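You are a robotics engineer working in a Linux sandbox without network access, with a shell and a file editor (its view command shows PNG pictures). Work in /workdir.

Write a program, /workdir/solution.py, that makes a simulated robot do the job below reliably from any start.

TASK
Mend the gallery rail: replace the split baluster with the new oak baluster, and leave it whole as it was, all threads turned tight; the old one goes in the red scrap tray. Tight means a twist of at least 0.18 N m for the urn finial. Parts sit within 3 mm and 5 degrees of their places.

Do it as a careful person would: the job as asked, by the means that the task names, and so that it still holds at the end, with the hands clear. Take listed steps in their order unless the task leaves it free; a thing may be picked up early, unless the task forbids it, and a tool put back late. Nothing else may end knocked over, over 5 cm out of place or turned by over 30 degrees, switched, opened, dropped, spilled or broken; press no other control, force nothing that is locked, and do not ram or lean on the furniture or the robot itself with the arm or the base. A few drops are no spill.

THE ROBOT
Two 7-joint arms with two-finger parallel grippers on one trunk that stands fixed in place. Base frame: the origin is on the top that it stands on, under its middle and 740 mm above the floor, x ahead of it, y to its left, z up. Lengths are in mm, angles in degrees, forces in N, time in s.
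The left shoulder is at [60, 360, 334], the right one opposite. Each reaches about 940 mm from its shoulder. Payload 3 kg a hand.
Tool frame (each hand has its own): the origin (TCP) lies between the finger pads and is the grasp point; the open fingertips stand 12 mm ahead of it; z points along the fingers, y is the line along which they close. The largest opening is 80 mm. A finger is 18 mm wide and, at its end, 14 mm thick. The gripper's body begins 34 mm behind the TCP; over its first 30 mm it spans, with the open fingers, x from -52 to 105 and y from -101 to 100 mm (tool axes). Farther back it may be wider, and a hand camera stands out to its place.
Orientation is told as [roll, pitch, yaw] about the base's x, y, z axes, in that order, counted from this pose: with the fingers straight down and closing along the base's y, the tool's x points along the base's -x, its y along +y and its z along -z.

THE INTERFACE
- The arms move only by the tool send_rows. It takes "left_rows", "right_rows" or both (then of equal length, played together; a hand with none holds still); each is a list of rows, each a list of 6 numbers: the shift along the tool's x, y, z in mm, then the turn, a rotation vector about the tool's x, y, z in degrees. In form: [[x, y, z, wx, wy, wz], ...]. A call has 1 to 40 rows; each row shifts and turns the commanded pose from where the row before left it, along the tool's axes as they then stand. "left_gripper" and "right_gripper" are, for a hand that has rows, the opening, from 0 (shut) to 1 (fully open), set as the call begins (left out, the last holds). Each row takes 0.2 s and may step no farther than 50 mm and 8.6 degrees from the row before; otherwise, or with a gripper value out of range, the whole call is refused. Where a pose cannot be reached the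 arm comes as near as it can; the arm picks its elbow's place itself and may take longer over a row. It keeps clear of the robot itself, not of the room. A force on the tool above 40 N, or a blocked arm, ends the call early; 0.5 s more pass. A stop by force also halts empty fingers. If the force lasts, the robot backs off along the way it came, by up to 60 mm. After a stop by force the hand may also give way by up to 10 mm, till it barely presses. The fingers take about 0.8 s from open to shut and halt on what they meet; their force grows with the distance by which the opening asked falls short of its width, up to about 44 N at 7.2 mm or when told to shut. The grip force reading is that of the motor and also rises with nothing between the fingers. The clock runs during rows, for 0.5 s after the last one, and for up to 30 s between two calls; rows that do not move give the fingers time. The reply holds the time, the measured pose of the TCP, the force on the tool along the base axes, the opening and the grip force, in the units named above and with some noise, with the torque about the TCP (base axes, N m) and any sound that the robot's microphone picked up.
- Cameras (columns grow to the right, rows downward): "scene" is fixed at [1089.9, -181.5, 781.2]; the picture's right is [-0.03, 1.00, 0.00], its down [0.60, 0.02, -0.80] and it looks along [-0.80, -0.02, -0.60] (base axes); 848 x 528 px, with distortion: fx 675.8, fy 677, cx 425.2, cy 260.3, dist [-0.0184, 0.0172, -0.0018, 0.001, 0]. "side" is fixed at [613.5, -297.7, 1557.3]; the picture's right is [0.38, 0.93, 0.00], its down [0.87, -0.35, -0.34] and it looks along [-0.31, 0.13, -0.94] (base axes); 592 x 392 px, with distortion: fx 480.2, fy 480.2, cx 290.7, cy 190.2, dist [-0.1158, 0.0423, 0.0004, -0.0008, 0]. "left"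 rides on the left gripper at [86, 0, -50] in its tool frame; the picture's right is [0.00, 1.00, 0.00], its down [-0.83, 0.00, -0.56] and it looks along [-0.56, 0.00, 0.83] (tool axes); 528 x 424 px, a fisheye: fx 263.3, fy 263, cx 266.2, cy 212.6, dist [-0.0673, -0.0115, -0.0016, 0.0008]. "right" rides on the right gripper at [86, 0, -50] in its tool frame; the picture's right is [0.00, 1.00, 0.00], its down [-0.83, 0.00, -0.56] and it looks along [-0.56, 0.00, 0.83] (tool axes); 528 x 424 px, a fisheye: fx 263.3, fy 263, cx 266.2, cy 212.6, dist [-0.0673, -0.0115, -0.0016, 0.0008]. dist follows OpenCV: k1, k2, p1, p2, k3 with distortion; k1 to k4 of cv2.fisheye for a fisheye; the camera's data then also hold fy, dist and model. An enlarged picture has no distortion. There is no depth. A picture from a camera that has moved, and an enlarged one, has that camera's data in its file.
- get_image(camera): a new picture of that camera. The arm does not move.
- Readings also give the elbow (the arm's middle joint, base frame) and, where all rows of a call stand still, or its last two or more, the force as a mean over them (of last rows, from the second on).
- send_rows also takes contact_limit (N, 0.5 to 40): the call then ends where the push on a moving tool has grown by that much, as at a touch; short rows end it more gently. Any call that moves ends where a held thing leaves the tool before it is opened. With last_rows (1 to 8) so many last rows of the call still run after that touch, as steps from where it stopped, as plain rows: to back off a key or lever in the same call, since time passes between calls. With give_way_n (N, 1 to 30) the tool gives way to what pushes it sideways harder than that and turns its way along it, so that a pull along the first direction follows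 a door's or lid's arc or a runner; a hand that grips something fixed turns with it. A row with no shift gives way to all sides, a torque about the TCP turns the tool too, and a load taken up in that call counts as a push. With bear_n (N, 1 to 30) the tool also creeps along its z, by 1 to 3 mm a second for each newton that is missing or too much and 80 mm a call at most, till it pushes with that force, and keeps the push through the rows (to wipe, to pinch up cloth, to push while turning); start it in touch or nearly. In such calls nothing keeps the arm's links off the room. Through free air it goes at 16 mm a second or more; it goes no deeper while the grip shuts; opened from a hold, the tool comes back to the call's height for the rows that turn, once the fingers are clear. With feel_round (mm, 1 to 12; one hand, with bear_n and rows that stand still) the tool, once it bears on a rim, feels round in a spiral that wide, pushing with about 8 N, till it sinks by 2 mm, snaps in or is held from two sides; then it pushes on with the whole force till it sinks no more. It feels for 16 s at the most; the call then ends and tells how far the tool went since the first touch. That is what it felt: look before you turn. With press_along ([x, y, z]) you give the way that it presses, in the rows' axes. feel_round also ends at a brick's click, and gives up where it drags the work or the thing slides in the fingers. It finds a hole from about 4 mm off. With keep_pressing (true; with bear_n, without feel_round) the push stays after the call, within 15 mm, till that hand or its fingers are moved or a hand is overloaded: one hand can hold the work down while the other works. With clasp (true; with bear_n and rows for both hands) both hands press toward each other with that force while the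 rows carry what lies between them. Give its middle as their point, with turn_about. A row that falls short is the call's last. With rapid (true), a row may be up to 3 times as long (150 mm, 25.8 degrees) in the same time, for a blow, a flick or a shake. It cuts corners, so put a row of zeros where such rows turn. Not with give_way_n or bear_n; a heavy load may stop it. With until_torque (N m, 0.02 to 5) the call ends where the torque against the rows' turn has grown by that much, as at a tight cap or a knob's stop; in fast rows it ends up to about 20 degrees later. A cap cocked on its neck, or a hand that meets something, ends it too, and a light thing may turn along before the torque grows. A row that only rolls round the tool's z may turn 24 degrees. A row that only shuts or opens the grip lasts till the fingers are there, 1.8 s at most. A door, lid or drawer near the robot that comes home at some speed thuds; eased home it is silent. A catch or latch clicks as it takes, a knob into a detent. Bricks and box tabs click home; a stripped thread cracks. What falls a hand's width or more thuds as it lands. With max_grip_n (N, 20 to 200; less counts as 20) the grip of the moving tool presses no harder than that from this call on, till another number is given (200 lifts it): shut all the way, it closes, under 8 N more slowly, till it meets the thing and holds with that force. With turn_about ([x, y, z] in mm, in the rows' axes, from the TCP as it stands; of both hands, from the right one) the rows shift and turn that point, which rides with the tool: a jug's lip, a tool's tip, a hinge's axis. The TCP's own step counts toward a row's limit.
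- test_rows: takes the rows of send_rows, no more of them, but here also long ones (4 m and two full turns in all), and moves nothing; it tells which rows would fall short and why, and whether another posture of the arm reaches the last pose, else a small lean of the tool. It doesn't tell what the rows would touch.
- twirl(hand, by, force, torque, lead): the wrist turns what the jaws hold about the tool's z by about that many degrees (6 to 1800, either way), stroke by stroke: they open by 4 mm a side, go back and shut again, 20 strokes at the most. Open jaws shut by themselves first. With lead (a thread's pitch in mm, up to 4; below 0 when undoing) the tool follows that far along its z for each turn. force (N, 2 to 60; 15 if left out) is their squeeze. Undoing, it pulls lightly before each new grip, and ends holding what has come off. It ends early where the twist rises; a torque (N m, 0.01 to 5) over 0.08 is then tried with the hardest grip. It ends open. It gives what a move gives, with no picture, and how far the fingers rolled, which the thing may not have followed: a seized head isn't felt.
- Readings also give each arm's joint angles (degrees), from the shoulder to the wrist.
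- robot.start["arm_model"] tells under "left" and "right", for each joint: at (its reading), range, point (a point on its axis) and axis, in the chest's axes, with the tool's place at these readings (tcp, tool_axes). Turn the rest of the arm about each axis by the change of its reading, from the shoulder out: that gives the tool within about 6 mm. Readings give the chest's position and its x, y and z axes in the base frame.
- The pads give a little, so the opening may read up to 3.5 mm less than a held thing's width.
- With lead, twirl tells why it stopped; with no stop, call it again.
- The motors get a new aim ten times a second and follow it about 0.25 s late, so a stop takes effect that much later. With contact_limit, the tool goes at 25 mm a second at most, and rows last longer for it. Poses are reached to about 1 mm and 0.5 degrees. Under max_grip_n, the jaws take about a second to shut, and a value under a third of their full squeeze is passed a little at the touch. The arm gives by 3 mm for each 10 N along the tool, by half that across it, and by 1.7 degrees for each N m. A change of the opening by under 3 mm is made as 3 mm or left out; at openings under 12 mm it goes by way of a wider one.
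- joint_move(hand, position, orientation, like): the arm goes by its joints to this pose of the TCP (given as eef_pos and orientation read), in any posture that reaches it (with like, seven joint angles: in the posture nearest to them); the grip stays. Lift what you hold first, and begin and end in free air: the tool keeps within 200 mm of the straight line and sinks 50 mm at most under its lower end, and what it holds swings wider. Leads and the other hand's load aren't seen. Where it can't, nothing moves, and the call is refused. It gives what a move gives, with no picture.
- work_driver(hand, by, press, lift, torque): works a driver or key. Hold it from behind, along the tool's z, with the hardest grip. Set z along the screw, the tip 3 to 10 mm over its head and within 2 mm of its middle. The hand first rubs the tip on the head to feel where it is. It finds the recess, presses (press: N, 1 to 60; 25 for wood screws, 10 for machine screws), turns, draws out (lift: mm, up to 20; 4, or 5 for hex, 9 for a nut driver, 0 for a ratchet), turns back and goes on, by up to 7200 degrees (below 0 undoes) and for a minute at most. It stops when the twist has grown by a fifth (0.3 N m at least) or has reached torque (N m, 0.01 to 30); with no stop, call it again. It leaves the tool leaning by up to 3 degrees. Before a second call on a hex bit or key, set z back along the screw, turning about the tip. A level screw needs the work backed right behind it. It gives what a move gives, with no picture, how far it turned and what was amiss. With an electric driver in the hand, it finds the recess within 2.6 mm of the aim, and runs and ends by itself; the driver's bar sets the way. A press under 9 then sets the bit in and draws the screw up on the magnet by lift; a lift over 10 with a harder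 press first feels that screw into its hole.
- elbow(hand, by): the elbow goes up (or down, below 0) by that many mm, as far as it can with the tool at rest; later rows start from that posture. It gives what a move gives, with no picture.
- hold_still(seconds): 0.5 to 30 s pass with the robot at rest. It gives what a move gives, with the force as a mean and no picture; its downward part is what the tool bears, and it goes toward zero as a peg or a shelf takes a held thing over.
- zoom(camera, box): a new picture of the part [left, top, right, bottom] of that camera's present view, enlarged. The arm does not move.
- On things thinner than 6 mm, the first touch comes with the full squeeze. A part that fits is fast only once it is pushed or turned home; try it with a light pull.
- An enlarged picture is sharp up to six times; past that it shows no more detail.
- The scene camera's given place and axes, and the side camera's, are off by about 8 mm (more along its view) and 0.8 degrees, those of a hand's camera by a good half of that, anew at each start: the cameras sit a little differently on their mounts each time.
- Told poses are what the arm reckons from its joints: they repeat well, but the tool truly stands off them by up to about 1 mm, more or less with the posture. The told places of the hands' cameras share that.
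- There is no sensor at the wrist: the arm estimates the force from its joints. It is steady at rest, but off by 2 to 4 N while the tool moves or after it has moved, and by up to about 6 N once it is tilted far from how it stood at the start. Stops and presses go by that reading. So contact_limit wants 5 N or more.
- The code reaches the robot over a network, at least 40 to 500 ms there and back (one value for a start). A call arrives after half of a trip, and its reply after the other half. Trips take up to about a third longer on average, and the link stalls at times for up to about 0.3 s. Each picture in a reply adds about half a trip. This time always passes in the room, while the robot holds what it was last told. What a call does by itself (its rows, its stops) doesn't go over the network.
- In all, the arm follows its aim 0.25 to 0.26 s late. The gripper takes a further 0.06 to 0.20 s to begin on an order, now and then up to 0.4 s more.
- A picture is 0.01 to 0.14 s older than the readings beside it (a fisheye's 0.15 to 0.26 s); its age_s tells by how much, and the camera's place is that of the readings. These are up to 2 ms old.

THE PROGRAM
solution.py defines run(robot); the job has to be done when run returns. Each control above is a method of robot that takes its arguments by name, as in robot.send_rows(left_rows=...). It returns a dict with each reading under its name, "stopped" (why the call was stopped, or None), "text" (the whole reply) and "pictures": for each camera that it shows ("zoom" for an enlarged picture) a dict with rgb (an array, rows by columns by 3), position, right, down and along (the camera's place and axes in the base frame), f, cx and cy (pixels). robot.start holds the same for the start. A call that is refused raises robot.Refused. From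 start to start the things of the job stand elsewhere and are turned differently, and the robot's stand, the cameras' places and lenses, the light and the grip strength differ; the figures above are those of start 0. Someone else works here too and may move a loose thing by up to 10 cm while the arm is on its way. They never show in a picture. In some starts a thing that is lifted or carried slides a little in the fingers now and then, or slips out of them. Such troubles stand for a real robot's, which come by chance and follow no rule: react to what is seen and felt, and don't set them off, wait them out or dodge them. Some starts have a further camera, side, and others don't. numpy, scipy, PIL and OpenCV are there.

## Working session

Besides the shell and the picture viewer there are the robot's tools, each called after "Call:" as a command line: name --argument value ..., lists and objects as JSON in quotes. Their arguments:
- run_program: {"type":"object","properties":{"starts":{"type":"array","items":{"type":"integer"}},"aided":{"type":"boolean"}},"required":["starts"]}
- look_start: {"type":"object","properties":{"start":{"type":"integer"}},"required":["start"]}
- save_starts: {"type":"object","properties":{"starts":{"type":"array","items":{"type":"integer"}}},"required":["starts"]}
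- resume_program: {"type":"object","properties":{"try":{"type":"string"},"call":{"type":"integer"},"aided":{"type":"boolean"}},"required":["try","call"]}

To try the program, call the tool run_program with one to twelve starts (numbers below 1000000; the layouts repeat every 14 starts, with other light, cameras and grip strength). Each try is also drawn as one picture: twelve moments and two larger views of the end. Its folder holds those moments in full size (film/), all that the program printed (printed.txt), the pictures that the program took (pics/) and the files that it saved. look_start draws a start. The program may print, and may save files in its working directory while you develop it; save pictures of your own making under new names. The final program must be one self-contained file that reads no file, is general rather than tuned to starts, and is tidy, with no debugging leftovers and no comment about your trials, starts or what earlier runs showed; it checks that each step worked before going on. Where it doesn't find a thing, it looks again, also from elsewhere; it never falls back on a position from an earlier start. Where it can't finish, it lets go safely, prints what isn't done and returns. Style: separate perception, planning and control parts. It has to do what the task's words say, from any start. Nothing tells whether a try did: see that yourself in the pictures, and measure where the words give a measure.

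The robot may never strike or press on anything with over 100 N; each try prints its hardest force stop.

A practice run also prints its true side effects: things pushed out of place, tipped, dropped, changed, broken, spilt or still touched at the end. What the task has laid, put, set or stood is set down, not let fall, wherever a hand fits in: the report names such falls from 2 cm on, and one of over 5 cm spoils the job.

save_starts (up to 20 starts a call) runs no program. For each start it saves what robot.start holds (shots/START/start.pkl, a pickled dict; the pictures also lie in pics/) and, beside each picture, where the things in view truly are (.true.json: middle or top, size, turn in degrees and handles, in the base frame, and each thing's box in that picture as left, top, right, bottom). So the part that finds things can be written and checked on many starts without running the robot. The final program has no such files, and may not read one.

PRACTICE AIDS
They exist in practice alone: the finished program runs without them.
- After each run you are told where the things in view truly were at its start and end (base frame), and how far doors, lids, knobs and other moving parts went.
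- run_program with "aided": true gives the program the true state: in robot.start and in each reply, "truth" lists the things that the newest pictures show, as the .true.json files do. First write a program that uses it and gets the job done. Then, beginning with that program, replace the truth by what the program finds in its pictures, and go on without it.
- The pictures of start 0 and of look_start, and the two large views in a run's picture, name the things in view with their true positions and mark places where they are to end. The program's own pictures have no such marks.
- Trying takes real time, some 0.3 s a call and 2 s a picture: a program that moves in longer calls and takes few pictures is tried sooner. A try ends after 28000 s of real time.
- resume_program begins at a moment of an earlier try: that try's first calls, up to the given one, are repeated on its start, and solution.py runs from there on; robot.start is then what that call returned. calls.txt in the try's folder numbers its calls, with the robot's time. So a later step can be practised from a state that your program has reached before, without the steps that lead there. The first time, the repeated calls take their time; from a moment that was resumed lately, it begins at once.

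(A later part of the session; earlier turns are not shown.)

```bash
cd /workdir; cat src/40_control.py src/45_scout.py
```

```text
# =============================================================================
# Control
# =============================================================================

STILL = [0.0] * 6
WIGGLE = np.array([1.5, 1.5, -2.0, 0.5, 0.5, 1.2])


class Link:
    """Passes calls to the robot and keeps its newest readings."""

    def __init__(self, robot):
        self.robot = robot
        self.readings = dict(robot.start)
        self.hands = {name: Hand(self, name) for name in HANDS}

    def call(self, control, **arguments):
        try:
            reply = getattr(self.robot, control)(**arguments)
        except self.robot.Refused as refusal:
            raise NoWay(f"{control} was refused: {refusal}")
        self.readings.update(reply)
        for hand in self.hands.values():
            hand.arm.q = hand.read("joint angles")
        return reply


class Hand:
    """One arm with its gripper and camera.

    aim: the pose that it has been told to take; way_back: poses that lead from there into free air
    """

    def __init__(self, link, name):
        self.link, self.name = link, name
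        start = link.readings
        picture = start["pictures"][name]
        self.mount = Mount(View(picture, Mount()).tool[:3, 3] - self.read("eef_pos"))
        self.calibrated = False
        self.first_view = View(picture, self.mount)
        self.arm = Arm(name, start["arm_model"][name], pose(start["chest position"], np.transpose(start["chest axes"])))
        self.aim = self.pose
        self.at_rest = True
        self.opening = FULL_OPENING
        self.way_back = []

    def read(self, what):
        return np.array(self.link.readings[f"{self.name}_{what}"], float)

    @property
    def pose(self):
        axes = Rotation.from_euler("xyz", self.read("orientation"), degrees=True).as_matrix()
        return pose(self.read("eef_pos"), axes @ FINGERS_DOWN)

    @property
    def width(self):
        return float(self.read("gripper_width"))

    def error(self):
        """From where the tool is to where it should be, in its own axes."""
        return untwist(inverse(self.pose) @ self.aim)

    def send(self, rows, **options):
        """Plays rows. Tells whether they ended early at the touch that was asked for."""
        rows = np.round(rows, 4).tolist()
        self.at_rest = not np.any(rows[-1])
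        for first in range(0, len(rows), 40):
            stopped = self.link.call("send_rows", **{f"{self.name}_rows": rows[first:first + 40]}, **options)["stopped"]
            if stopped:
                self.aim = self.pose
                if "asked" not in stopped:
                    raise Trouble(f"the {self.name} hand was stopped: {stopped}")
                return True
        return False

    def line(self, target, step=25.0, swing=6.0, trim=0.0, via=(), **options):
        """Goes straight to a pose, taking out that share of the present error. Tells whether a touch ended it."""
        way = [self.aim]
        for corner in (*via, target):
            way += interpolate(way[-1], corner, step, swing)
        rows = [untwist(inverse(a) @ b) for a, b in zip(way, way[1:])]
        rows[0] += trim * np.clip(self.error(), -2, 2)
        if self.send(rows, **options):
            return True
        self.aim = target
        error = self.error()
        if np.linalg.norm(error[:3]) > 12 or np.linalg.norm(error[3:]) > 5:
            self.aim = self.pose
            self.arm.refused = np.r_[self.arm.refused, self.arm.solve(target, self.arm.q)[0]]
            raise NoWay(f"the {self.name} arm fell short")
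        return False

    def glide(self, target, limit=9):
        """Goes straight to a pose where nothing should be in the way."""
        if self.line(target, step=5, contact_limit=limit):
            raise Trouble(f"something is in the way of the {self.name} hand")

    def lower(self, target):
        """Goes slowly down to a pose or to a touch; tells whether it touched. A stop well short is tried again."""
        touched = self.line(target, step=2, contact_limit=6)
        if touched and self.pose[2, 3] - target[2, 3] > 5.5:
            self.aim = raised(target, self.pose[2, 3] - target[2, 3])
            self.send([STILL])
            touched = self.line(target, step=1, contact_limit=7)
        return touched

    def back_out(self):
        if self.way_back and angle_between(self.aim[:3, 0], self.way_back[0][:3, 0]) > 10:
            self.roll_to(pose(self.aim[:3, 3], self.way_back[0][:3, :3]))
        while self.way_back:
            self.glide(self.way_back[0], 15)
            del self.way_back[0]

    def roll(self, angle, opening=None, rise=0.0):
        """Rolls round the fingers' axis, having set them to an opening first, if one is given."""
        count = int(abs(angle) / 20) + 1
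        rows = [[0, 0, 0, 0, 0, angle / count]] * count + [[0, 0, -rise, 0, 0, 0]] * bool(rise)
        if opening is None:
            self.send(rows)
        else:
            self.send([STILL] + rows, **{f"{self.name}_gripper": opening / FULL_OPENING})
        self.aim = backed(self.aim @ turn(Z, angle), rise)

    def room_to_roll(self, angle, ahead=0.0):
        """How much of a roll the arm can make with some to spare, from that far ahead along the fingers."""
        step = np.copysign(4.0, angle)
        rows = [[0, 0, float(ahead), 0, 0, 0]] + [[0, 0, 0, 0, 0, float(step)]] * min(int(angle / step) + 2, 39)
        short = re.search(r"row (\d+)", self.link.call("test_rows", **{f"{self.name}_rows": rows})["text"])
        return step * np.clip(int(short[1]) - 3, 0, angle / step) if short else angle

    def roll_to(self, target):
        """Rolls round the fingers' axis to the target's side, then goes to it."""
        self.roll(heading(self.aim[:3, :3].T @ target[:3, 0]))
        self.line(target, trim=0.6)

    def settle(self, points, tolerance=0.3, tries=12):
        """Shakes off the joints' friction till these points of the tool stand over where they should."""
        for attempt in range(tries):
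            miss = (apply(self.pose, points) - apply(self.aim, points))[:, :2]
            if np.linalg.norm(miss, axis=1).max() < tolerance + 0.04 * attempt:
                break
            self.send([WIGGLE, untwist(inverse(twist(WIGGLE))) + 0.5 * np.clip(self.error(), -2, 2), STILL])

    def follow(self, postures):
        """Moves through postures, in steps short enough to keep to the planned way."""
        for goal in postures:
            ends = self.arm.tool_at([self.arm.q, goal])[:, :3, 3]
            count = int(max(np.abs(goal - self.arm.q)[:6].max() / 45, abs(goal - self.arm.q)[6] / 90,
                            np.linalg.norm(ends[1] - ends[0]) / 200)) + 1
            for q in np.linspace(self.arm.q, goal, count + 1)[1:]:
                self.step_to(q)

    def step_to(self, q):
        """Goes to a posture by the joints or, where the robot will not, by rows along the same way."""
        before, *via, T = self.arm.tool_at(np.linspace(self.arm.q, q, 7))
        angles = Rotation.from_matrix(T[:3, :3] @ FINGERS_DOWN).as_euler("xyz", degrees=True)
        try:
            stopped = self.link.call("joint_move", hand=self.name, position=T[:3, 3].tolist(),
                                     orientation=angles.tolist(), like=q.tolist())["stopped"]
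            self.aim, self.at_rest = self.pose if stopped else T, False
        except NoWay:
            stopped = self.line(T, step=10, swing=3, via=via, contact_limit=15) and "it met something"
        if stopped:
            if "held thing" not in stopped:
                self.way_back = [before]
                self.arm.refused = np.r_[self.arm.refused, [self.arm.q] * 3]
            raise Trouble(f"the {self.name} arm was stopped: {stopped}")

    def open(self, width):
        self.opening = width
        if abs(width - self.width) > 2:
            self.send([STILL], **{f"{self.name}_gripper": min(width / FULL_OPENING, 1.0)})

    def close(self, force=200):
        self.send([STILL, STILL], max_grip_n=force, **{f"{self.name}_gripper": 0.0})

    def grips(self, part):
        return -4 < self.width - width_held(part, inverse(part.offset)) < 2.5 and self.read("grip_force") > 5

    def twirl(self, angle, torque):
        """One stroke down a thread, which leaves the fingers open. Tells whether the twist rose to the torque."""
        reply = self.link.call("twirl", hand=self.name, by=float(angle), lead=THREAD_PITCH, force=40, torque=torque)
        self.aim, self.at_rest, ending = self.pose, True, reply["stopped"] or ""
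        if "no room" in ending:
            self.close()
            snug = self.line(self.aim @ turn(Z, angle), swing=5, until_torque=torque)
            self.open(self.opening)
            return snug
        if ending and "twist" not in ending:
            raise Trouble(f"the {self.name} hand was stopped: {ending}")
        return bool(ending)

    def twist_felt(self):
        """The torque against a forward roll."""
        return -self.read("moment") @ self.pose[:3, 2]

    def cover(self):
        boxes = hand_boxes(self.width)
        return solid(Boxes(*(a[[0, -4, -3, -2, -1]] for a in (boxes.centre, boxes.axes, boxes.half))), 0.8)

    def picture(self, control, **arguments):
        if not self.at_rest:
            self.send([STILL])
        picture, = self.link.call(control, camera=self.name, **arguments)["pictures"].values()
        return View(picture, self.mount, self.cover())

    def look(self):
        return self.picture("get_image")

    def close_ups(self, shape, others, margin):
        """Enlarged pictures of where the shape is expected."""
        expected = copy(self.first_view)
        expected.tool, expected.cover = self.pose, self.cover()
        return [self.picture("zoom", box=box) for box in zoom_boxes(expected, shape, others, margin)]


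class Body:
    """Both arms, moved on planned ways. While one works, the other rests."""

    def __init__(self, hands, scene):
        self.hands, self.scene = hands, scene
        self.planner = Planner({name: hand.arm for name, hand in hands.items()}, scene)

    def held(self, hand):
        return next((part for part in self.scene.parts if part.base is hand), None)

    def other(self, hand):
        return next(other for other in self.hands.values() if other is not hand)

    def load(self, hand):
        part = self.held(hand)
        return part.kind.boxes.at(part.offset) if part else Boxes()

    def travel(self, hand, q, **options):
        """Goes to a posture. A finial that hangs from the fingers is carried gently, and kept upright."""
        part, load = self.held(hand), self.load(hand)
        way = self.planner.route(hand.arm, hand.arm.q, q, hand.width, load, **options)
        if part and part.kind is FINIAL_KIND and angle_between(part.offset[:3, 2], -Z) < 10:
            way = self.planner.steadied(hand.arm, way, hand.width, load)
        hand.follow(way)

    def rest(self, hand):
        q = self.planner.rest_posture(hand.arm)
        if np.abs(q - hand.arm.q).max() > 8:
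            self.travel(hand, q)

    def visit(self, hand, poses, **options):
        """Goes to the first of these poses that it can reach; tells whether there was one."""
        load = self.load(hand)
        for T in poses:
            if len(load.half) and self.planner.hand_gap([T], load)[0] < TRAVEL_MARGIN:
                continue
            for reach in self.planner.reaches(hand.arm, [T], hand.width, margin=TRAVEL_MARGIN, load=load)[:1]:
                self.rest(self.other(hand))
                with suppress(NoWay):
                    self.travel(hand, reach.postures[0], **options)
                    return True
        return False


# =============================================================================
# Control: looking for parts and measuring them
# =============================================================================

SURVEY = np.array([(400, 250, 0), (300, -50, 0), (100, -150, 0), (-50, 150, 0)], float)
AROUND = np.array([(0, 0, 0), (110, 110, 0), (-110, 110, 0), (0, -150, 0)], float)
GALLERY_SLABS = [(394, 48, 176), (400, 62, 20)]
SHAFT = np.outer(np.arange(14, 128, 2), Z)
ROUGH_MATCH, GOOD_MATCH, PLAIN_MATCH = 0.4, 0.55, 0.7
FINE_SPREAD = np.array([1.5, 1.5, 1.5, 0.6, 0.6, 1.2])
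FRAME_SPREAD = (4, 4, 1, 0.15, 0.15, 1.2)
LEANING_SPREAD = (8, 8, 10, 8, 7, 4)
HELD_SPREAD = (4, 0.5, 4, 0.5, 5, 0.5)


def poses_over(part, T):
    """Tool poses from which to see a loose part at pose T, the best first."""
    level = level_with(part, T)
    return [viewing_pose(level[:3, 3], heading(level[:3, 0]) + side, far)
            for far in (280, 380, 500) for side in (90, -90, 45, -45, 135, -135, 0, 180)]


def poses_beside(frame):
    """Tool poses from which to see all of the gallery from the side, the best first."""
    target, yaw = apply(frame.pose, Z * 120), heading(frame.pose[:3, 0])
    return [viewing_pose(target, yaw + bearing, far, lean)
            for lean in (25, 12) for far in (330, 400) for bearing in (90, 270, 65, 115, 245, 295)]


def fit_resting(close, far, part, guesses, others):
    """The best fit of a loose part near one of the guesses: flat on the table, unless it plainly leans on something."""
    shape, level = part.kind.shape, level_with(part, guesses[0])
    flat = max((fit_pose(close, shape, guess, (4, 4, 0.05, 0.05, 0.05, 3), others, level) for guess in guesses),
               key=lambda fit: fit.match)
    if flat.match > PLAIN_MATCH or part.kind is TRAY_KIND:
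        return flat
    rough = [fit_pose(close + far, shape, raised(guess, 10), LEANING_SPREAD, others, level) for guess in guesses]
    leaning = max((fit_pose(close, shape, fit.pose, FINE_SPREAD, others, level) for fit in rough), key=lambda fit: fit.match)
    return leaning if leaning.match > flat.match + 0.08 else flat


def shows_its_holes(views, part, T, others):
    """Whether a rail's holes are where a fit puts them: its long edges alone also fit a little way along."""
    return not is_rail(part) or fit_pose(views, HOLES[part.kind.name], T, (1, 1, 0.05, 0.05, 0.05, 0.3), others).match > ROUGH_MATCH


class Scout:
    """Keeps the scene up to date with the hands' cameras."""

    def __init__(self, body):
        self.body, self.scene = body, body.scene
        self.views = []

    def overview(self, hand, targets, **options):
        """Pictures of places on the table from high up."""
        views = []
        for target in targets:
            away = heading(target - hand.arm.foot)
            poses = [viewing_pose(target, away + side, 540) for side in (180, 135, -135, 90, -90, 0)]
            if self.body.visit(hand, poses, **options):
                views.append(hand.look())
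        return views

    def explore(self, hand):
        """Gets to know the table, the gallery with its split baluster, the new one and the tray."""
        scene = self.scene
        views = self.overview(hand, SURVEY)
        if not views:
            raise Trouble("there is no place to look from")
        hand.mount.cast = colour_cast(views)
        self.views += views
        scene.table.map(self.views)
        if not self.find_gallery(self.views):
            raise Trouble("the gallery is not in sight")
        whole, enlarged = self.calibrate(hand)
        self.views += whole
        scene.table.map(self.views)
        split = self.find_split(enlarged)
        for part in (scene.tray, scene.new):
            if not self.recognise(hand, part, self.views):
                self.search(part)
        scene.mark_clutter()
        scene.split, scene.new.seat, split.name = split, split.seat, "split baluster"

    def find_gallery(self, views):
        """Picks the gallery out in these views. Tells whether it did."""
        scene = self.scene
        slabs = GALLERY_SLABS[scene.top_rail.base is not scene.frame:]
        fits = [fit_pose([view], scene.assembly(), guess, (8, 8, 4, 0.6, 0.6, 3))
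                for guess in outline_candidates(views, "wood", slabs, scene.table.inside > 0) for view in views]
        fits = [fit for fit in fits if fit.match > 0.45]
        if not fits:
            return False
        T = max(fits, key=lambda fit: fit.match * min(fit.count, 300)).pose
        if scene.frame.offset is not None and T[:3, 0] @ scene.frame.pose[:3, 0] < 0:
            T = T @ turn(Z, 180)
        scene.frame.note(flat_pose(*T[:2, 3], 0, heading(T[:3, 0])))
        return True

    def calibrate(self, hand):
        """Measures where the camera sits on the tool, by looking at the gallery from several sides.

        Gives the whole and the enlarged pictures that it took.
        """
        scene, sightings, whole, enlarged = self.scene, [], [], []
        shape, others = scene.assembly(), scene.screens([scene.frame] + scene.seated())
        target, yaw = apply(scene.frame.pose, Z * 110), heading(scene.frame.pose[:3, 0])
        for bearing, lean in ((90, 15), (45, 0), (315, 0), (270, 15), (225, 0), (135, 0)):
            if not self.body.visit(hand, [viewing_pose(target, yaw + bearing, far, lean) for far in (330, 390)]):
                continue
            whole.append(hand.look())
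            rough = fit_pose(whole[-1:], shape, scene.frame.pose, (7, 7, 5, 0.6, 0.6, 1.5), others)
            views = hand.close_ups(shape.at(rough.pose), others, 3)
            fit = fit_pose(views, shape, rough.pose, (2, 2, 2, 0.6, 0.6, 0.6), others)
            if fit.match > GOOD_MATCH:
                sightings.append((views[0].tool, hand.mount.pose, fit))
                enlarged += views
        if len(sightings) < 3:
            raise Trouble(f"the {hand.name} camera could not be calibrated")
        hand.mount.pose, frame = solve_mount(sightings)
        scene.frame.note(frame)
        hand.mount.cast, hand.calibrated = colour_cast(whole), True
        return whole, enlarged

    def taped(self, part, views):
        """How plainly a band of blue tape shows on a baluster, from 0 to 1."""
        shares = share_of_colour(views, apply(part.pose, SHAFT), "blue", self.scene.screens([part]))
        return ndimage.uniform_filter1d(shares, 3).max()

    def find_split(self, views):
        marks = [self.taped(baluster, views) for baluster in self.scene.balusters]
        second, best = sorted(marks)[-2:]
        if best < second + 0.2:
            raise Trouble("no baluster is marked as split")
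        return self.scene.balusters[np.argmax(marks)]

    def recognise(self, hand, part, views):
        """Picks a loose part out in these views and makes sure of it from close by. Tells whether it did."""
        scene, kind = self.scene, part.kind
        known = [other for other in scene.standing([part, scene.tray]) if not other.lost]
        taken = scene.boxes([other for other in scene.parts if other not in known])
        others = solid(taken)
        allowed = (scene.table.inside > 0) & (scene.footprint(known) > 0)
        candidates = []
        for size, restings in resting_sizes(kind).items():
            for spot in outline_candidates(views, kind.colour, [size], allowed, others):
                guesses = [spot @ resting for resting in restings]
                fits = [fit_pose(views, kind.shape, guess, (5, 5, 0.05, 0.05, 0.05, 5), others, spot) for guess in guesses]
                candidates.append((max(fit.match for fit in fits), [fit.pose for fit in fits]))
        for place in scene.stacked(part)[:1]:
            fit = fit_pose(views, kind.shape, place.pose, (15, 10, 0.05, 0.05, 0.05, 5), others)
            candidates.append((fit.match, [fit.pose]))
        for match, guesses in sorted(candidates, key=lambda candidate: -candidate[0])[:3]:
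            if match > 0.25 and self.body.visit(hand, poses_over(part, guesses[0])):
                close = hand.close_ups(kind.shape.at(guesses[0]), others, 15)
                fit = fit_resting(close, views, part, guesses, others)
                middle = level_with(part, fit.pose)[:3, 3]
                if (fit.match > GOOD_MATCH and fit.count > 100 and (taken.distance(middle) > 0).all()
                        and shows_its_holes(close, part, fit.pose, others)):
                    part.note(fit.pose)
                    return True
        return False

    def find_in_seat(self, part, within):
        """Looks whether a part that was lost near or over its seat is in it, or nearly. Tells whether it is."""
        scene = self.scene
        if part.seat is None or part.offset is None:
            return False
        last = inverse(scene.frame.pose) @ part.pose
        last = raised(last, min(part.seat[2, 3] - last[2, 3], 0))
        seat = min(turns_of(part, part.seat), key=lambda T: misplacement(part, T, last))
        if misplacement(part, seat, last) > within:
            return False
        hand = self.post(poses_beside(scene.frame))
        views, others = self.measure(hand, scene.frame), scene.screens([part])
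        fits = [fit_pose(views, part.kind.shape, scene.frame.pose @ raised(seat, rise), (2, 2, 5, 3, 3, 1), others)
                for rise in np.linspace(0, handling(part).entry, 4)]
        fit = max(fits, key=lambda fit: fit.match)
        if fit.match < GOOD_MATCH or fit.count < 30:
            return False
        found = inverse(scene.frame.pose) @ fit.pose
        if part.kind is FINIAL_KIND:
            rise = np.clip(found[2, 3] - seat[2, 3], 0, THREAD_LENGTH)
            if part.tight and rise > 2:
                part.astray, part.tight = True, False
            part.put(raised(seat, rise), scene.frame)
        else:
            part.astray = misplacement(part, found, seat) > 2.5
            part.put(found if part.astray else seat, scene.frame)
        return True

    def search(self, part):
        """Looks for a lost part where it was, round there, then all over the table, with either hand."""
        if self.find_in_seat(part, 20):
            return
        rounds = [(SURVEY, 2500)] if part.offset is None else [(part.middle * [1, 1, 0] + AROUND, 20), (SURVEY, 2500)]
        for hand in sorted(self.body.hands.values(), key=lambda hand: not hand.calibrated):
            for targets, attempts in rounds:
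                views = self.overview(hand, targets, attempts=attempts)
                if part is self.scene.frame:
                    if self.find_gallery(views):
                        return
                    continue
                if not hand.calibrated:
                    self.calibrate(hand)
                if self.recognise(hand, part, views) or (targets is not SURVEY and self.find_in_seat(part, 130)):
                    return
        raise Trouble(f"the {part.name} was not found")

    def sight(self, hand, shape, guess, spread, others, pivot):
        """Fits a shape in the whole picture, then in enlarged parts of it. Gives its pose and those, or None.

        A lost part may hide some of it, so while there is one a rough match has to do.
        """
        fit = fit_pose([hand.look()], shape, guess, spread, others, pivot)
        if fit.match > ROUGH_MATCH:
            views = hand.close_ups(shape.at(fit.pose), others, 3)
            fit = fit_pose(views, shape, fit.pose, np.minimum(spread, FINE_SPREAD), others,
                           fit.pose @ inverse(guess) @ pivot)
            if fit.match > (ROUGH_MATCH if any(part.lost for part in self.scene.parts) else GOOD_MATCH):
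                return fit.pose, views
        return None, []

    def measure(self, hand, part):
        """Measures a loose part, or the frame that bears it, from where the hand is. Gives the pictures."""
        scene, held = self.scene, self.body.held(hand)
        blind = held.kind.shape.blank().at(held.pose) if held else Shape()
        if scene.frame in (part, part.base):
            part, shape, spread = scene.frame, scene.assembly(), FRAME_SPREAD
            others, pivot = scene.screens([part] + scene.seated()) + scene.doubtful_seats(), part.pose
        else:
            shape, spread = part.kind.shape, (3, 3, 0.05, 0.05, 0.05, 2)
            others, pivot = scene.screens([part]), level_with(part, part.pose)
        T, views = self.sight(hand, shape, part.pose, spread, others + blind, pivot)
        if T is None:
            part.lose()
            raise Trouble(f"the {part.name} is not where it was")
        part.note(T)
        return views

    def confirm(self, hand, part):
        """Makes sure at a glance that a part is still where it is taken to be."""
        fit = fit_pose([hand.look()], part.kind.shape, part.pose, (1.5, 1.5, 0.05, 0.05, 0.05, 0.5),
                       self.scene.screens([part]), level_with(part, part.pose))
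        if fit.match < ROUGH_MATCH or misplacement(part, fit.pose, part.pose) > 4:
            part.lose()
            raise Trouble(f"the {part.name} is not where it was")

    def measure_held(self, hand, part):
        """Measures how a part lies between the fingers."""
        if not hand.grips(part):
            raise Trouble(f"the {part.name} has left the fingers")
        for spread in (HELD_SPREAD, np.multiply(HELD_SPREAD, [3, 1, 3, 1, 3, 1])):
            T, _ = self.sight(hand, part.kind.shape, part.pose, spread, self.scene.screens(), hand.pose)
            if T is not None:
                return part.note(T)
        raise Trouble(f"the {part.name} does not lie properly in the fingers")

    def stays_down(self, hand, part):
        """Whether the frame has stayed on the table while a finial was lifted off it."""
        scene, seat = self.scene, self.scene.frame.pose @ part.seat
        fit = fit_pose([hand.look()], scene.assembly(), scene.frame.pose, (2, 2, 6, 0.2, 0.8, 0.5),
                       FINIAL.blank().at(part.pose), seat)
        return fit.match > ROUGH_MATCH and (fit.pose @ part.seat)[2, 3] < seat[2, 3] + 5

    def stud_foot(self, hand, part):
        """Where the stud for a held finial comes out of the top rail."""
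        scene, seat = self.scene, self.scene.frame.pose @ part.seat
        shape = STUD.at(pose(-Z * FINIAL_SEAT)) + hole(circle(3.55, 0))
        others = FINIAL.blank().at(part.pose) + TOP_RAIL.blank().at(scene.top_rail.pose)
        views = hand.close_ups(turned((15, 0), (15, 1)).at(seat), others, 3)
        fit = fit_pose(views, shape, seat, (1.5, 1.5, 0.02, 0.02, 0.02, 0.01), others)
        return (fit.pose if fit.match > GOOD_MATCH else seat)[:3, 3]

    def out_of_place(self, poses):
        """The parts on the frame that do not look seated from one of these poses."""
        scene = self.scene
        views = self.measure(self.post(poses), scene.frame)
        fits = {part: fit_pose(views, part.kind.shape, part.pose, (0.3, 0.3, 3, 0.3, 0.5, 0.01), scene.screens([part]))
                for part in scene.seated()}
        return {part for part, fit in fits.items()
                if fit.count > 30 and (fit.match < ROUGH_MATCH or misplacement(part, fit.pose, part.pose) > 2.5)}

    def inspect(self):
        """Looks at the mended gallery from the side and into the tray, and notes what is out of place."""
        scene, poses = self.scene, poses_beside(self.scene.frame)
        suspects = self.out_of_place(poses)
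        if suspects:
            for part in suspects & self.out_of_place(poses[::-1]):
                part.astray = True
        hand = self.post(poses_over(scene.tray, scene.tray.pose))
        self.measure(hand, scene.tray)
        self.measure(hand, scene.split)

    def post(self, poses):
        """Brings a calibrated hand to one of these poses, and gives that hand."""
        for hand in self.body.hands.values():
            if hand.calibrated and self.body.visit(hand, poses):
                return hand
        raise Trouble("there is no place to look from")
```

```bash
cd /workdir; cat src/30_arm.py; cat dev/st.py | head -60
```

```text
# =============================================================================
# Planning: the robot's shape and free ways for it
# =============================================================================

FULL_OPENING = 80.0
HAND_BODY = Boxes.spanning((-22, 22, -101, 101, -60, -34), (-32, 32, -101, 101, -112, -60),
                           (-52, -20, -20, 20, -80, -40), (66, 106, -20, 20, -76, -36),
                           (30, 80, -8, 8, -108, -58))
MAST = (np.array([[-15 - 0.2 * (z - 100), 0, z] for z in range(100, 900, 30)]
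                 + [[x, 0, 75] for x in (-70, -25, 15, 45)] + [[0, 0, 15], [-130, 0, 930]], float),
        np.array([29.0] * 27 + [36] * 4 + [55, 140]))
FIXED_SPHERES = 4     # an arm's first spheres never move
TRUNK_SPHERES = 12    # foot, shoulder and upper arm, which its own wrist can meet
WRIST_SPHERES = 21    # the spheres from here on belong to the wrist


def hand_boxes(opening):
    y = opening / 2
    fingers = [(-9.5, 9.5, side * (y + inner), side * (y + outer), z0, z1)
               for side in (-1, 1)
               for inner, outer, z0, z1 in ((0, 15, -6, 12.5), (3, 26, -34, -6))]
    return HAND_BODY + Boxes.spanning(*fingers)


class Arm:
    """Kinematics and collision spheres of one arm, for many postures at once.

    refused: postures to which the robot would not go; trails: roundabout ways that were found lately
    """

    def __init__(self, name, model, chest):
        self.name = name
        self.home = np.array(model["at"])
        self.low, self.high = np.array(model["range"]).T
        self.points = apply(chest, model["point"])
        self.axes = unit(np.array(model["axis"]) @ chest[:3, :3].T)
        self.cross = np.array([np.cross(np.eye(3), axis) for axis in self.axes])
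        self.tool = rigid(chest @ pose(model["tcp"], np.transpose(model["tool_axes"])))
        self.foot = self.points[0] * [1, 1, 0]
        self.mirror = -np.sign(self.foot[1])
        self.q = self.home.copy()
        self.refused = np.zeros((0, 7))
        self.trails = deque(maxlen=8)

    def chain(self, q):
        """Points and axes of the joints, and the tool's pose."""
        angle = np.radians(np.atleast_2d(q) - self.home)[..., None, None]
        R, t = np.tile(np.eye(3), (len(angle), 1, 1)), 0.0
        points, axes = [], []
        for i, K in enumerate(self.cross):
            points.append(R @ self.points[i] + t)
            axes.append(R @ self.axes[i])
            R = R @ (np.eye(3) + np.sin(angle[:, i]) * K + (1 - np.cos(angle[:, i])) * (K @ K))
            t = points[-1] - R @ self.points[i]
        T = np.tile(np.eye(4), (len(angle), 1, 1))
        T[:, :3, :3], T[:, :3, 3] = R, t
        return np.stack(points, 1), np.stack(axes, 1), T @ self.tool

    def tool_at(self, q):
        return self.chain(q)[2]

    def slack(self, q):
        """How far the joints are from their ends."""
        return np.minimum(q - self.low, self.high - q).min(-1)

    def may_reach(self, poses):
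        """A quick test by the distance from the shoulder to the point above the hand."""
        span = np.linalg.norm([apply(T, -Z * 207) - self.points[1] for T in poses], axis=1)
        return span.min() > 170 and span.max() < 800

    def solve(self, T, seeds, rounds=40):
        """Postures for the tool pose T, each by least motion from its seed, and which of them reach it."""
        q = np.array(seeds, float, ndmin=2)
        for _ in range(rounds):
            points, axes, tool = self.chain(q)
            spin = Rotation.from_matrix(T[:3, :3] @ tool[:, :3, :3].transpose(0, 2, 1)).as_rotvec()
            error = np.c_[(T[:3, 3] - tool[:, :3, 3]) / 300, spin]
            size = np.linalg.norm(error, axis=1)
            if size.max() < 1e-4:
                break
            J = np.concatenate([np.cross(axes, tool[:, None, :3, 3] - points) / 300, axes], 2)
            H = J.transpose(0, 2, 1) @ J + (1e-5 + 0.05 * size ** 2)[:, None, None] * np.eye(6)
            q = np.clip(q + np.degrees(J @ np.linalg.solve(H, error[..., None]))[..., 0], self.low, self.high)
        return q, size < 1e-3

    def spheres(self, q):
        """Centres and radii of spheres that cover the links, and the tool's pose."""
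        points, axes, tool = self.chain(q)
        S, E, W = points[:, 1], points[:, 3], points[:, 4]
        a2, a4, a6 = (self.mirror * axes[:, i] for i in (1, 3, 5))
        upper = unit(points[:, 2] - S)
        fore = axes[:, 4] * np.sign((axes[:, 4] * (W - E)).sum(1))[:, None]
        tcp, z = tool[:, :3, 3], tool[:, :3, 2]
        cover = [(S - Z * 305 - X * 75, 85), (S - Z * 305, 88), (S - Z * 230, 65), (S - Z * 170, 58),
                 (S - Z * 115 - a2 * 15, 58), (S - Z * 60 - a2 * 40, 58), (S - a2 * 72, 58), (S, 60),
                 (S + a2 * 72, 58), (S + upper * 60 + a2 * 40, 58), (S + upper * 115 + a2 * 15, 58),
                 (S + upper * 170, 58), (S + upper * 225, 58), ((S + upper * 225 + E) / 2 - a4 * 25, 58),
                 (E - a4 * 52, 57), (E, 57), (E + a4 * 52, 57), ((E + W - fore * 300) / 2 + a4 * 20, 58),
                 (W - fore * 285, 58), (W - fore * 230, 58), (W - fore * 175 + a6 * 45, 45),
                 (W - fore * 130 + a6 * 75, 36), (W - fore * 85 + a6 * 85, 36), (W - fore * 40 + a6 * 80, 42),
                 (W + a6 * 75, 50), (W + a6 * 15, 52), ((W + tcp - z * 207) / 2, 52)]
        cover += [(tcp - z * back, 48) for back in (270, 240, 205, 170, 135)]
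        return np.stack([c for c, _ in cover], 1), np.array([r for _, r in cover], float), tool

    def hull(self, q):
        """Spheres round the whole arm and its hand in one posture."""
        centres, radii, tool = self.spheres(q)
        hand = [(0, y, -72) for y in (-75, -25, 25, 75)] + [(80, 0, -60), (0, -35, -10), (0, 35, -10)]
        return np.r_[centres[0], apply(tool[0], hand)], np.r_[radii, [56] * 4, [38] * 3]

    def rest_posture(self, towards):
        """Hand high, the shoulder square to a point and the upper arm leaning away from it."""
        bearing = np.clip(heading(towards - self.foot), -125, 125)
        return np.array([bearing * self.axes[0, 2], -28, 0, 62, 0, 110, -45.0])


Reach = namedtuple("Reach", "postures score")
LINK_MARGIN = 14.0
TRAVEL_MARGIN = 25.0
JOINT_MARGIN = 2.5
CARRY_STEP = 30.0


class Planner:
    """Finds postures and ways that keep clear of the robot and of what stands on the table."""

    def __init__(self, arms, scene):
        self.arms, self.scene = arms, scene
        self.random = np.random.default_rng(0)

    def other(self, arm):
        return next(a for a in self.arms.values() if a is not arm)

    def rest_posture(self, arm):
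        return arm.rest_posture(self.scene.nearest_work(arm.foot))

    def hand_gap(self, poses, boxes, skip=()):
        """Free room between boxes that ride on the tool and the things on the table."""
        return boxes.gap(np.asarray(poses), self.scene.obstacles(skip))

    def gaps(self, arm, q, boxes, skip=(), other_rests=False):
        """Free room round the links, and round the hand, in each posture. It counts less near a refused one."""
        centres, radii, tool = arm.spheres(q)
        other = self.other(arm)
        fixed, fixed_radii = (np.concatenate(pair) for pair in zip(
            MAST, other.hull(self.rest_posture(other) if other_rests else other.q)))
        moving, r = centres[:, FIXED_SPHERES:], radii[FIXED_SPHERES:]
        trunk, trunk_radii = centres[:, :TRUNK_SPHERES], radii[:TRUNK_SPHERES]
        wrist, wrist_radii = centres[:, WRIST_SPHERES:], radii[WRIST_SPHERES:]
        square = (moving ** 2).sum(-1)[..., None] + (fixed ** 2).sum(-1) - 2 * moving @ fixed.T
        link = np.minimum.reduce([
            (np.sqrt(np.maximum(square, 0)) - r[:, None] - fixed_radii).min((1, 2)),
            (np.linalg.norm(wrist[:, :, None] - trunk[:, None], axis=-1)
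             - wrist_radii[:, None] - trunk_radii).min((1, 2)),
            (wrist[..., 2] - wrist_radii).min(1)])
        if len(arm.refused):
            alike = np.abs((tool[:, None] - arm.tool_at(arm.refused)) * [80, 80, 80, 1]).max((2, 3)) < 25
            link -= 7 * (alike.sum(1) + (np.abs(np.atleast_2d(q)[:, None] - arm.refused)[..., :6].max(2) < 10).sum(1))
        solids = self.scene.obstacles(skip)
        if len(solids.half):
            link = np.minimum(link, (solids.distance(wrist[:, 2:]) - wrist_radii[2:, None]).min((1, 2)))
        near = np.concatenate([centres[:, :WRIST_SPHERES], np.broadcast_to(fixed, (len(tool),) + fixed.shape)], 1)
        near = (near - tool[:, None, :3, 3]) @ tool[:, :3, :3]
        room = boxes.distance(near) - np.r_[radii[:WRIST_SPHERES], fixed_radii][:, None]
        return np.minimum(link, room.min((1, 2))), boxes.gap(tool, solids)

    def reaches(self, arm, path, opening, skip=(), margin=4.0, near=None, load=Boxes(), loaded_from=0,
                spare=0.0, lenience=0.0):
        """Runs of postures along a path that the tool follows on straight lines, the best first.

        The load is in the hand from that pose of the path on. The links keep that much spare room;
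        the load may come nearer to the robot than they do, by the lenience.
        """
        boxes = hand_boxes(opening)
        if boxes.lowest(np.array(path)).min() < 0.5 or not arm.may_reach(path):
            return []
        legs = [[path[0]]] + [interpolate(a, b, 45, 15) for a, b in zip(path, path[1:])]
        steps, marks = np.concatenate(legs), np.cumsum([len(leg) for leg in legs]) - 1
        hand_room = self.hand_gap(steps, boxes, skip).min()
        if hand_room < margin or self.scene.within_room(steps[:, :3, 3]).min() < 0:
            return []
        near = arm.q if near is None else near
        track = self.tracks(arm, steps, near)
        if not len(track):
            return []
        room = self.least_room(arm, track, boxes, skip)
        if len(load.half):
            room = np.minimum(room, self.least_room(arm, track[:, marks[loaded_from]:], load, skip) + lenience)
        elbow = arm.chain(track[:, -1])[0][:, 3, 2]
        score = (np.interp(room, [0, LINK_MARGIN, 26, 45], [-9, -2, -0.4, 0]) + np.minimum(arm.slack(track).min(1), 15) / 15
                 + min(hand_room, 20) / 20 + np.minimum(elbow, 600) / 200 - np.abs(track[:, 0] - near).mean(1) / 150 - 5)
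        return [Reach(track[i, marks], score[i]) for i in np.argsort(-score)
                if room[i] >= max(margin, LINK_MARGIN + spare) and elbow[i] > 400 + 2 * spare]

    def tracks(self, arm, steps, near):
        """Runs of postures that follow the steps by least motion, each from another start."""
        seeds = self.random.uniform([-60, -70, -90, 60, -120, 0, -200], [60, 70, 90, 170, 120, 150, 110], (60, 7))
        seeds[:, 0] += heading(steps[0][:3, 3] - arm.foot) * arm.axes[0, 2]
        q, reached = arm.solve(steps[0], np.r_[[near], np.clip(seeds, arm.low, arm.high)], 25)
        track = q[reached][:, None]
        for T in steps[1:]:
            if len(track):
                q, reached = arm.solve(T, track[:, -1], 8)
                reached &= np.abs(q - track[:, -1]).max(1) < 30
                track = np.concatenate([track, q[:, None]], 1)[reached]
        return track[(arm.slack(track) > JOINT_MARGIN).all(1)]

    def least_room(self, arm, tracks, boxes, skip):
        return self.gaps(arm, tracks.reshape(-1, 7), boxes, skip, True)[0].reshape(len(tracks), -1).min(1)

    def roll_ranges(self, arm, postures, opening, skip):
        """How far the tool can roll, backwards and forwards, from each of several postures at one pose."""
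        T, boxes, ends = arm.tool_at(postures[0])[0], hand_boxes(opening), np.zeros((len(postures), 2))
        for side, step in enumerate((-6, 6)):
            q, index, roll = np.array(postures), np.arange(len(postures)), 0
            while len(q) and abs(roll) < 150:
                roll += step
                q, reached = arm.solve(T @ turn(Z, roll), q, 6)
                link, hand = self.gaps(arm, q, boxes, skip, True)
                going = reached & (arm.slack(q) > 2 * JOINT_MARGIN) & (link > LINK_MARGIN) & (hand > 4)
                q, index = q[going], index[going]
                ends[index, side] = roll
        return ends

    def route(self, arm, start, goal, opening, load=Boxes(), skip=(), other_rests=False, attempts=2500):
        """Postures between which the arm can move straight by its joints, the last being the goal.

        Only close to an end may the hand have as little room as it has there.
        A load stays low, over the table and about as upright as at the ends.
        """
        boxes, places = hand_boxes(opening) + load, arm.tool_at([start, goal])[:, :3, 3]

        def measures(q):
            link, hand = self.gaps(arm, q, boxes, skip, other_rests)
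            points, _, tool = arm.chain(q)
            under_way = np.linalg.norm(tool[:, None, :3, 3] - places, axis=2).min(1) > 60
            rows = [link, hand, np.where(under_way, hand, np.inf), boxes.lowest(tool), points[:, 3, 2],
                    self.scene.within_room(tool[:, :3, 3])]
            if len(load.half):
                rows += [self.scene.table.depth(tool[:, :3, 3]), -tool[:, 2, 2] * 100, -tool[:, 2, 3]]
            return np.transpose(rows)

        ends = measures(np.array([start, goal])).min(0)
        wanted = np.array([TRAVEL_MARGIN, TRAVEL_MARGIN, 20, 70, 450, 0, 40, 85, -380][:len(ends)])
        least = np.minimum(wanted, ends - np.array([1, 1, 0, 5, 30, 20, 10, 12, 40][:len(ends)]))

        def free(a, b, ease=0):
            count = int(np.abs(b - a).max() / 2) + 2
            return (measures(np.linspace(a, b, count)) >= least - ease).all()

        if free(start, goal):
            return [goal]
        known = ([start, *trail[::sense], goal] for trail in reversed(arm.trails) for sense in (1, -1))
        way = (next((way for way in known if all(free(a, b, 5) for a, b in zip(way, way[1:]))), None)
               or self.search(arm, start, goal, free, len(load.half) > 0, attempts))
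        for _ in range(40):
            i, j = np.sort(self.random.choice(len(way) - 1, 2, replace=len(way) < 3))
            a, b = (way[k] + self.random.uniform() * (way[k + 1] - way[k]) for k in (i, j))
            if i < j and free(a, b):
                way = way[:i + 1] + [a, b] + way[j + 1:]
        short = [way[0]]
        while len(way) > 1:
            way = way[next((j for j in range(len(way) - 1, 1, -1) if free(way[0], way[j])), 1):]
            short.append(way[0])
        arm.trails.append(short)
        return short[1:]

    def steadied(self, arm, way, opening, load):
        """The same way in short steps, with the fingers kept straight down as far as there is room for that."""
        boxes, steps = hand_boxes(opening) + load, []
        for a, b in zip([arm.q, *way], way):
            length = np.linalg.norm(np.diff(arm.tool_at(np.linspace(a, b, 12))[:, :3, 3], axis=0), axis=1).sum()
            steps += list(np.linspace(a, b, int(max(length / CARRY_STEP, np.abs(b - a).max() / 20)) + 2)[1:])
        righted = 0.0
        for index, q in enumerate(steps[:-1]):
            T, least = arm.tool_at(q)[0], min(*self.gaps(arm, q, boxes), TRAVEL_MARGIN) - 4
            tilt = angle_between(T[:3, 2], -Z)
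            for righted in np.linspace(min(tilt, righted + 8), 0, 5):
                level = pose(T[:3, 3], rotation(unit(np.cross(T[:3, 2], -Z)) * righted) @ T[:3, :3])
                (better,), (reached,) = arm.solve(level, q, 10)
                if (reached and np.abs(better - q).max() < 30 and arm.slack(better) > JOINT_MARGIN
                        and min(self.gaps(arm, better, boxes)) > least):
                    steps[index] = better
                    break
        return steps

    def carrying(self, arm, q, like):
        """A posture near q that holds a load low, and tilted as in the posture like."""
        T, model = arm.tool_at([q, like])
        axes = rotation(Z * (heading(T[:3, 1]) - heading(model[:3, 1]))) @ model[:3, :3]
        return arm.solve(pose((*T[:2, 3], self.random.uniform(150, 350)), axes), q, 10)[0][0]

    def search(self, arm, start, goal, free, loaded, attempts):
        """Grows a tree of free moves from each end until the two meet."""
        trees = [([start], [None]), ([goal], [None])]

        def grow(tree, target):
            nodes, parents = tree
            index = int(np.argmin(np.linalg.norm(np.array(nodes) - target, axis=1)))
            for _ in range(8):
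                gap = np.linalg.norm(target - nodes[index])
                step = nodes[index] + (target - nodes[index]) * min(1, 20 / max(gap, 1e-9))
                if not free(nodes[index], step):
                    break
                nodes.append(step)
                parents.append(index)
                index = len(nodes) - 1
                if gap <= 20:
                    return index, True
            return index, False

        def branch(tree, index):
            return [] if index is None else branch(tree, tree[1][index]) + [tree[0][index]]

        for attempt in range(attempts):
            this, that = trees[attempt % 2], trees[1 - attempt % 2]
            middle = start + (goal - start) * self.random.uniform()
            target = np.clip(middle + self.random.normal(0, 15 + attempt / 25, 7), arm.low + 2, arm.high - 2)
            if loaded:
                target = self.carrying(arm, target, (start, goal)[attempt % 2])
            tip, _ = grow(this, target)
            joint, met = grow(that, this[0][tip])
            if met:
                way = branch(this, tip) + branch(that, joint)[-2::-1]
                return way[::-1] if attempt % 2 else way
        raise NoWay("no free way for the arm")
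from lib import *
import os
class U(pickle.Unpickler):
    def persistent_load(s,k): return globals()[k]
def state(run,start,pat='*explored*'):
    job=U(open(sorted(glob.glob(f'/workdir/runs/{run:03d}_start{start}/state_{pat}'))[-1],'rb')).load(); job.setbacks=[]
    return job
def draw(scene,extra=(),arms=()):
    t=scene.table; im=np.zeros(t.bare.shape+(3,),'u1'); im[t.inside>0]=(90,90,90); im[t.bare]=(60,140,140)
    im=cv2.resize(im,None,fx=2,fy=2,interpolation=cv2.INTER_NEAREST)
    def box(b,col):
        for c,a,h in zip(b.centre,b.axes,b.half):
            k=c+(h*CORNERS)@a.T; cv2.polylines(im,[cv2.convexHull(((k-GRID[0,0])[:,1::-1]/CELL*2).astype(np.int32))],True,col,1)
    box(scene.clutter,(255,0,255)); box(scene.boxes(),(255,255,0))
    for b in extra: box(b,(255,128,0))
    for y in (-360,0,360): cv2.circle(im,(int((y+800)/CELL*2),int((500+(60 if y else 0))/CELL*2)),int((88 if y else 55)/CELL*2),(255,255,255),1)
    return im

def dump(job,path):
    class P(pickle.Pickler):
        def persistent_id(s,o):
            if isinstance(o,type) and globals().get(o.__name__) is o and o.__name__ not in('Rotation',): return o.__name__
            if isinstance(o,Kind): return next(k for k,v in globals().items() if v is o and k.endswith('_KIND'))
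    P(open(path,'wb')).dump(job)
def undump(path): return U(open(path,'rb')).load()
def why(P,arm,part,place,grasp):
    sc=P.scene; T,on=place.pose@grasp,place.base is sc.frame; skip=[part]+sc.lying_on(part); path=way_in(part,T)+way_out(part,T,on)
    boxes=hand_boxes(opening_for(part,grasp))
    if boxes.lowest(np.array(path)).min()<.5: return 'low'
    if not arm.may_reach(path): return 'far'
    legs=[[path[0]]]+[interpolate(a,b,45,15) for a,b in zip(path,path[1:])]; steps=np.concatenate(legs); marks=np.cumsum([len(l) for l in legs])-1
    h=P.hand_gap(steps,boxes,skip)
    if h.min()<2.5: return f'hand {h.min():.0f}@{h.argmin()}/{len(h)}'
    tr=P.tracks(arm,steps,arm.q)
    if not len(tr): return 'notrack '+str([len(P.tracks(arm,[p],arm.q)) for p in path])
    g=P.gaps(arm,tr.reshape(-1,7),boxes,skip,True)[0].reshape(len(tr),-1); b=g.min(1).argmax()
    ld=P.least_room(arm,tr[:,marks[2]:],part.kind.boxes.at(inverse(grasp)),skip)
    return f'n={len(tr)} room {g[b,marks].round()} load {ld.max():.0f} elbow {arm.chain(tr[:,-1])[0][b,3,2]:.0f} q={tr[b,marks[2]].round()}'

def upgrade(job):
    sc=job.scene; views=job.scout.views
    for h in job.body.hands.values(): h.mount.cast=0.0
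    sc.table=Table([a.foot for a in job.body.planner.arms.values()])
    views[0].mount.cast=colour_cast(views[4:]); sc.table.map(views); sc.mark_clutter()
def pairs(P,arm,q,opening,n=4):
    c,r,tool=arm.spheres(q); c=c[0]; tool=tool[0]; o=P.other(arm); oc,orr=o.hull(o.q); out=[]
    for nm,(fc,fr) in (('mast',MAST),('other',(oc,orr))):
        d=np.linalg.norm(c[:,None]-fc,axis=-1)-r[:,None]-fr; d[:FIXED_SPHERES]=999; i,j=np.unravel_index(d.argmin(),d.shape); out.append((d.min(),f'link{i}-{nm}{j}'))
        d=hand_boxes(opening).distance(apply(inverse(tool),fc))-fr[:,None]; j,i=np.unravel_index(d.argmin(),d.shape); out.append((d.min(),f'hand{i}-{nm}{j}'))
    d=hand_boxes(opening).distance(apply(inverse(tool),c[:WRIST_SPHERES]))-r[:WRIST_SPHERES,None]; j,i=np.unravel_index(d.argmin(),d.shape); out.append((d.min(),f'hand{i}-own{j}'))
    d=np.linalg.norm(c[WRIST_SPHERES:,None]-c[:TRUNK_SPHERES],axis=-1)-r[WRIST_SPHERES:,None]-r[:TRUNK_SPHERES]; i,j=np.unravel_index(d.argmin(),d.shape); out.append((d.min(),f'link{i+WRIST_SPHERES}-own{j}'))
    return [f'{b}:{a:.0f}' for a,b in sorted(out)[:n]]
def run_views(run,start,job,lo,hi):
    """(call, is_zoom, View) for the picture calls lo..hi of a run"""
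    import re
    d=f'/workdir/runs/{run:03d}_start{start}'
    calls=[l.split() for l in open(d+'/log.txt') if re.match(r'#\d+ \S+ (get_image|zoom) [lr]',l)]
    files=sorted((f for f in glob.glob(d+'/pics/*.png') if not os.path.basename(f).startswith('000')),key=lambda f:int(os.path.basename(f).split('_')[0]))
    assert len(calls)==len(files),(len(calls),len(files))
    out=[]
```

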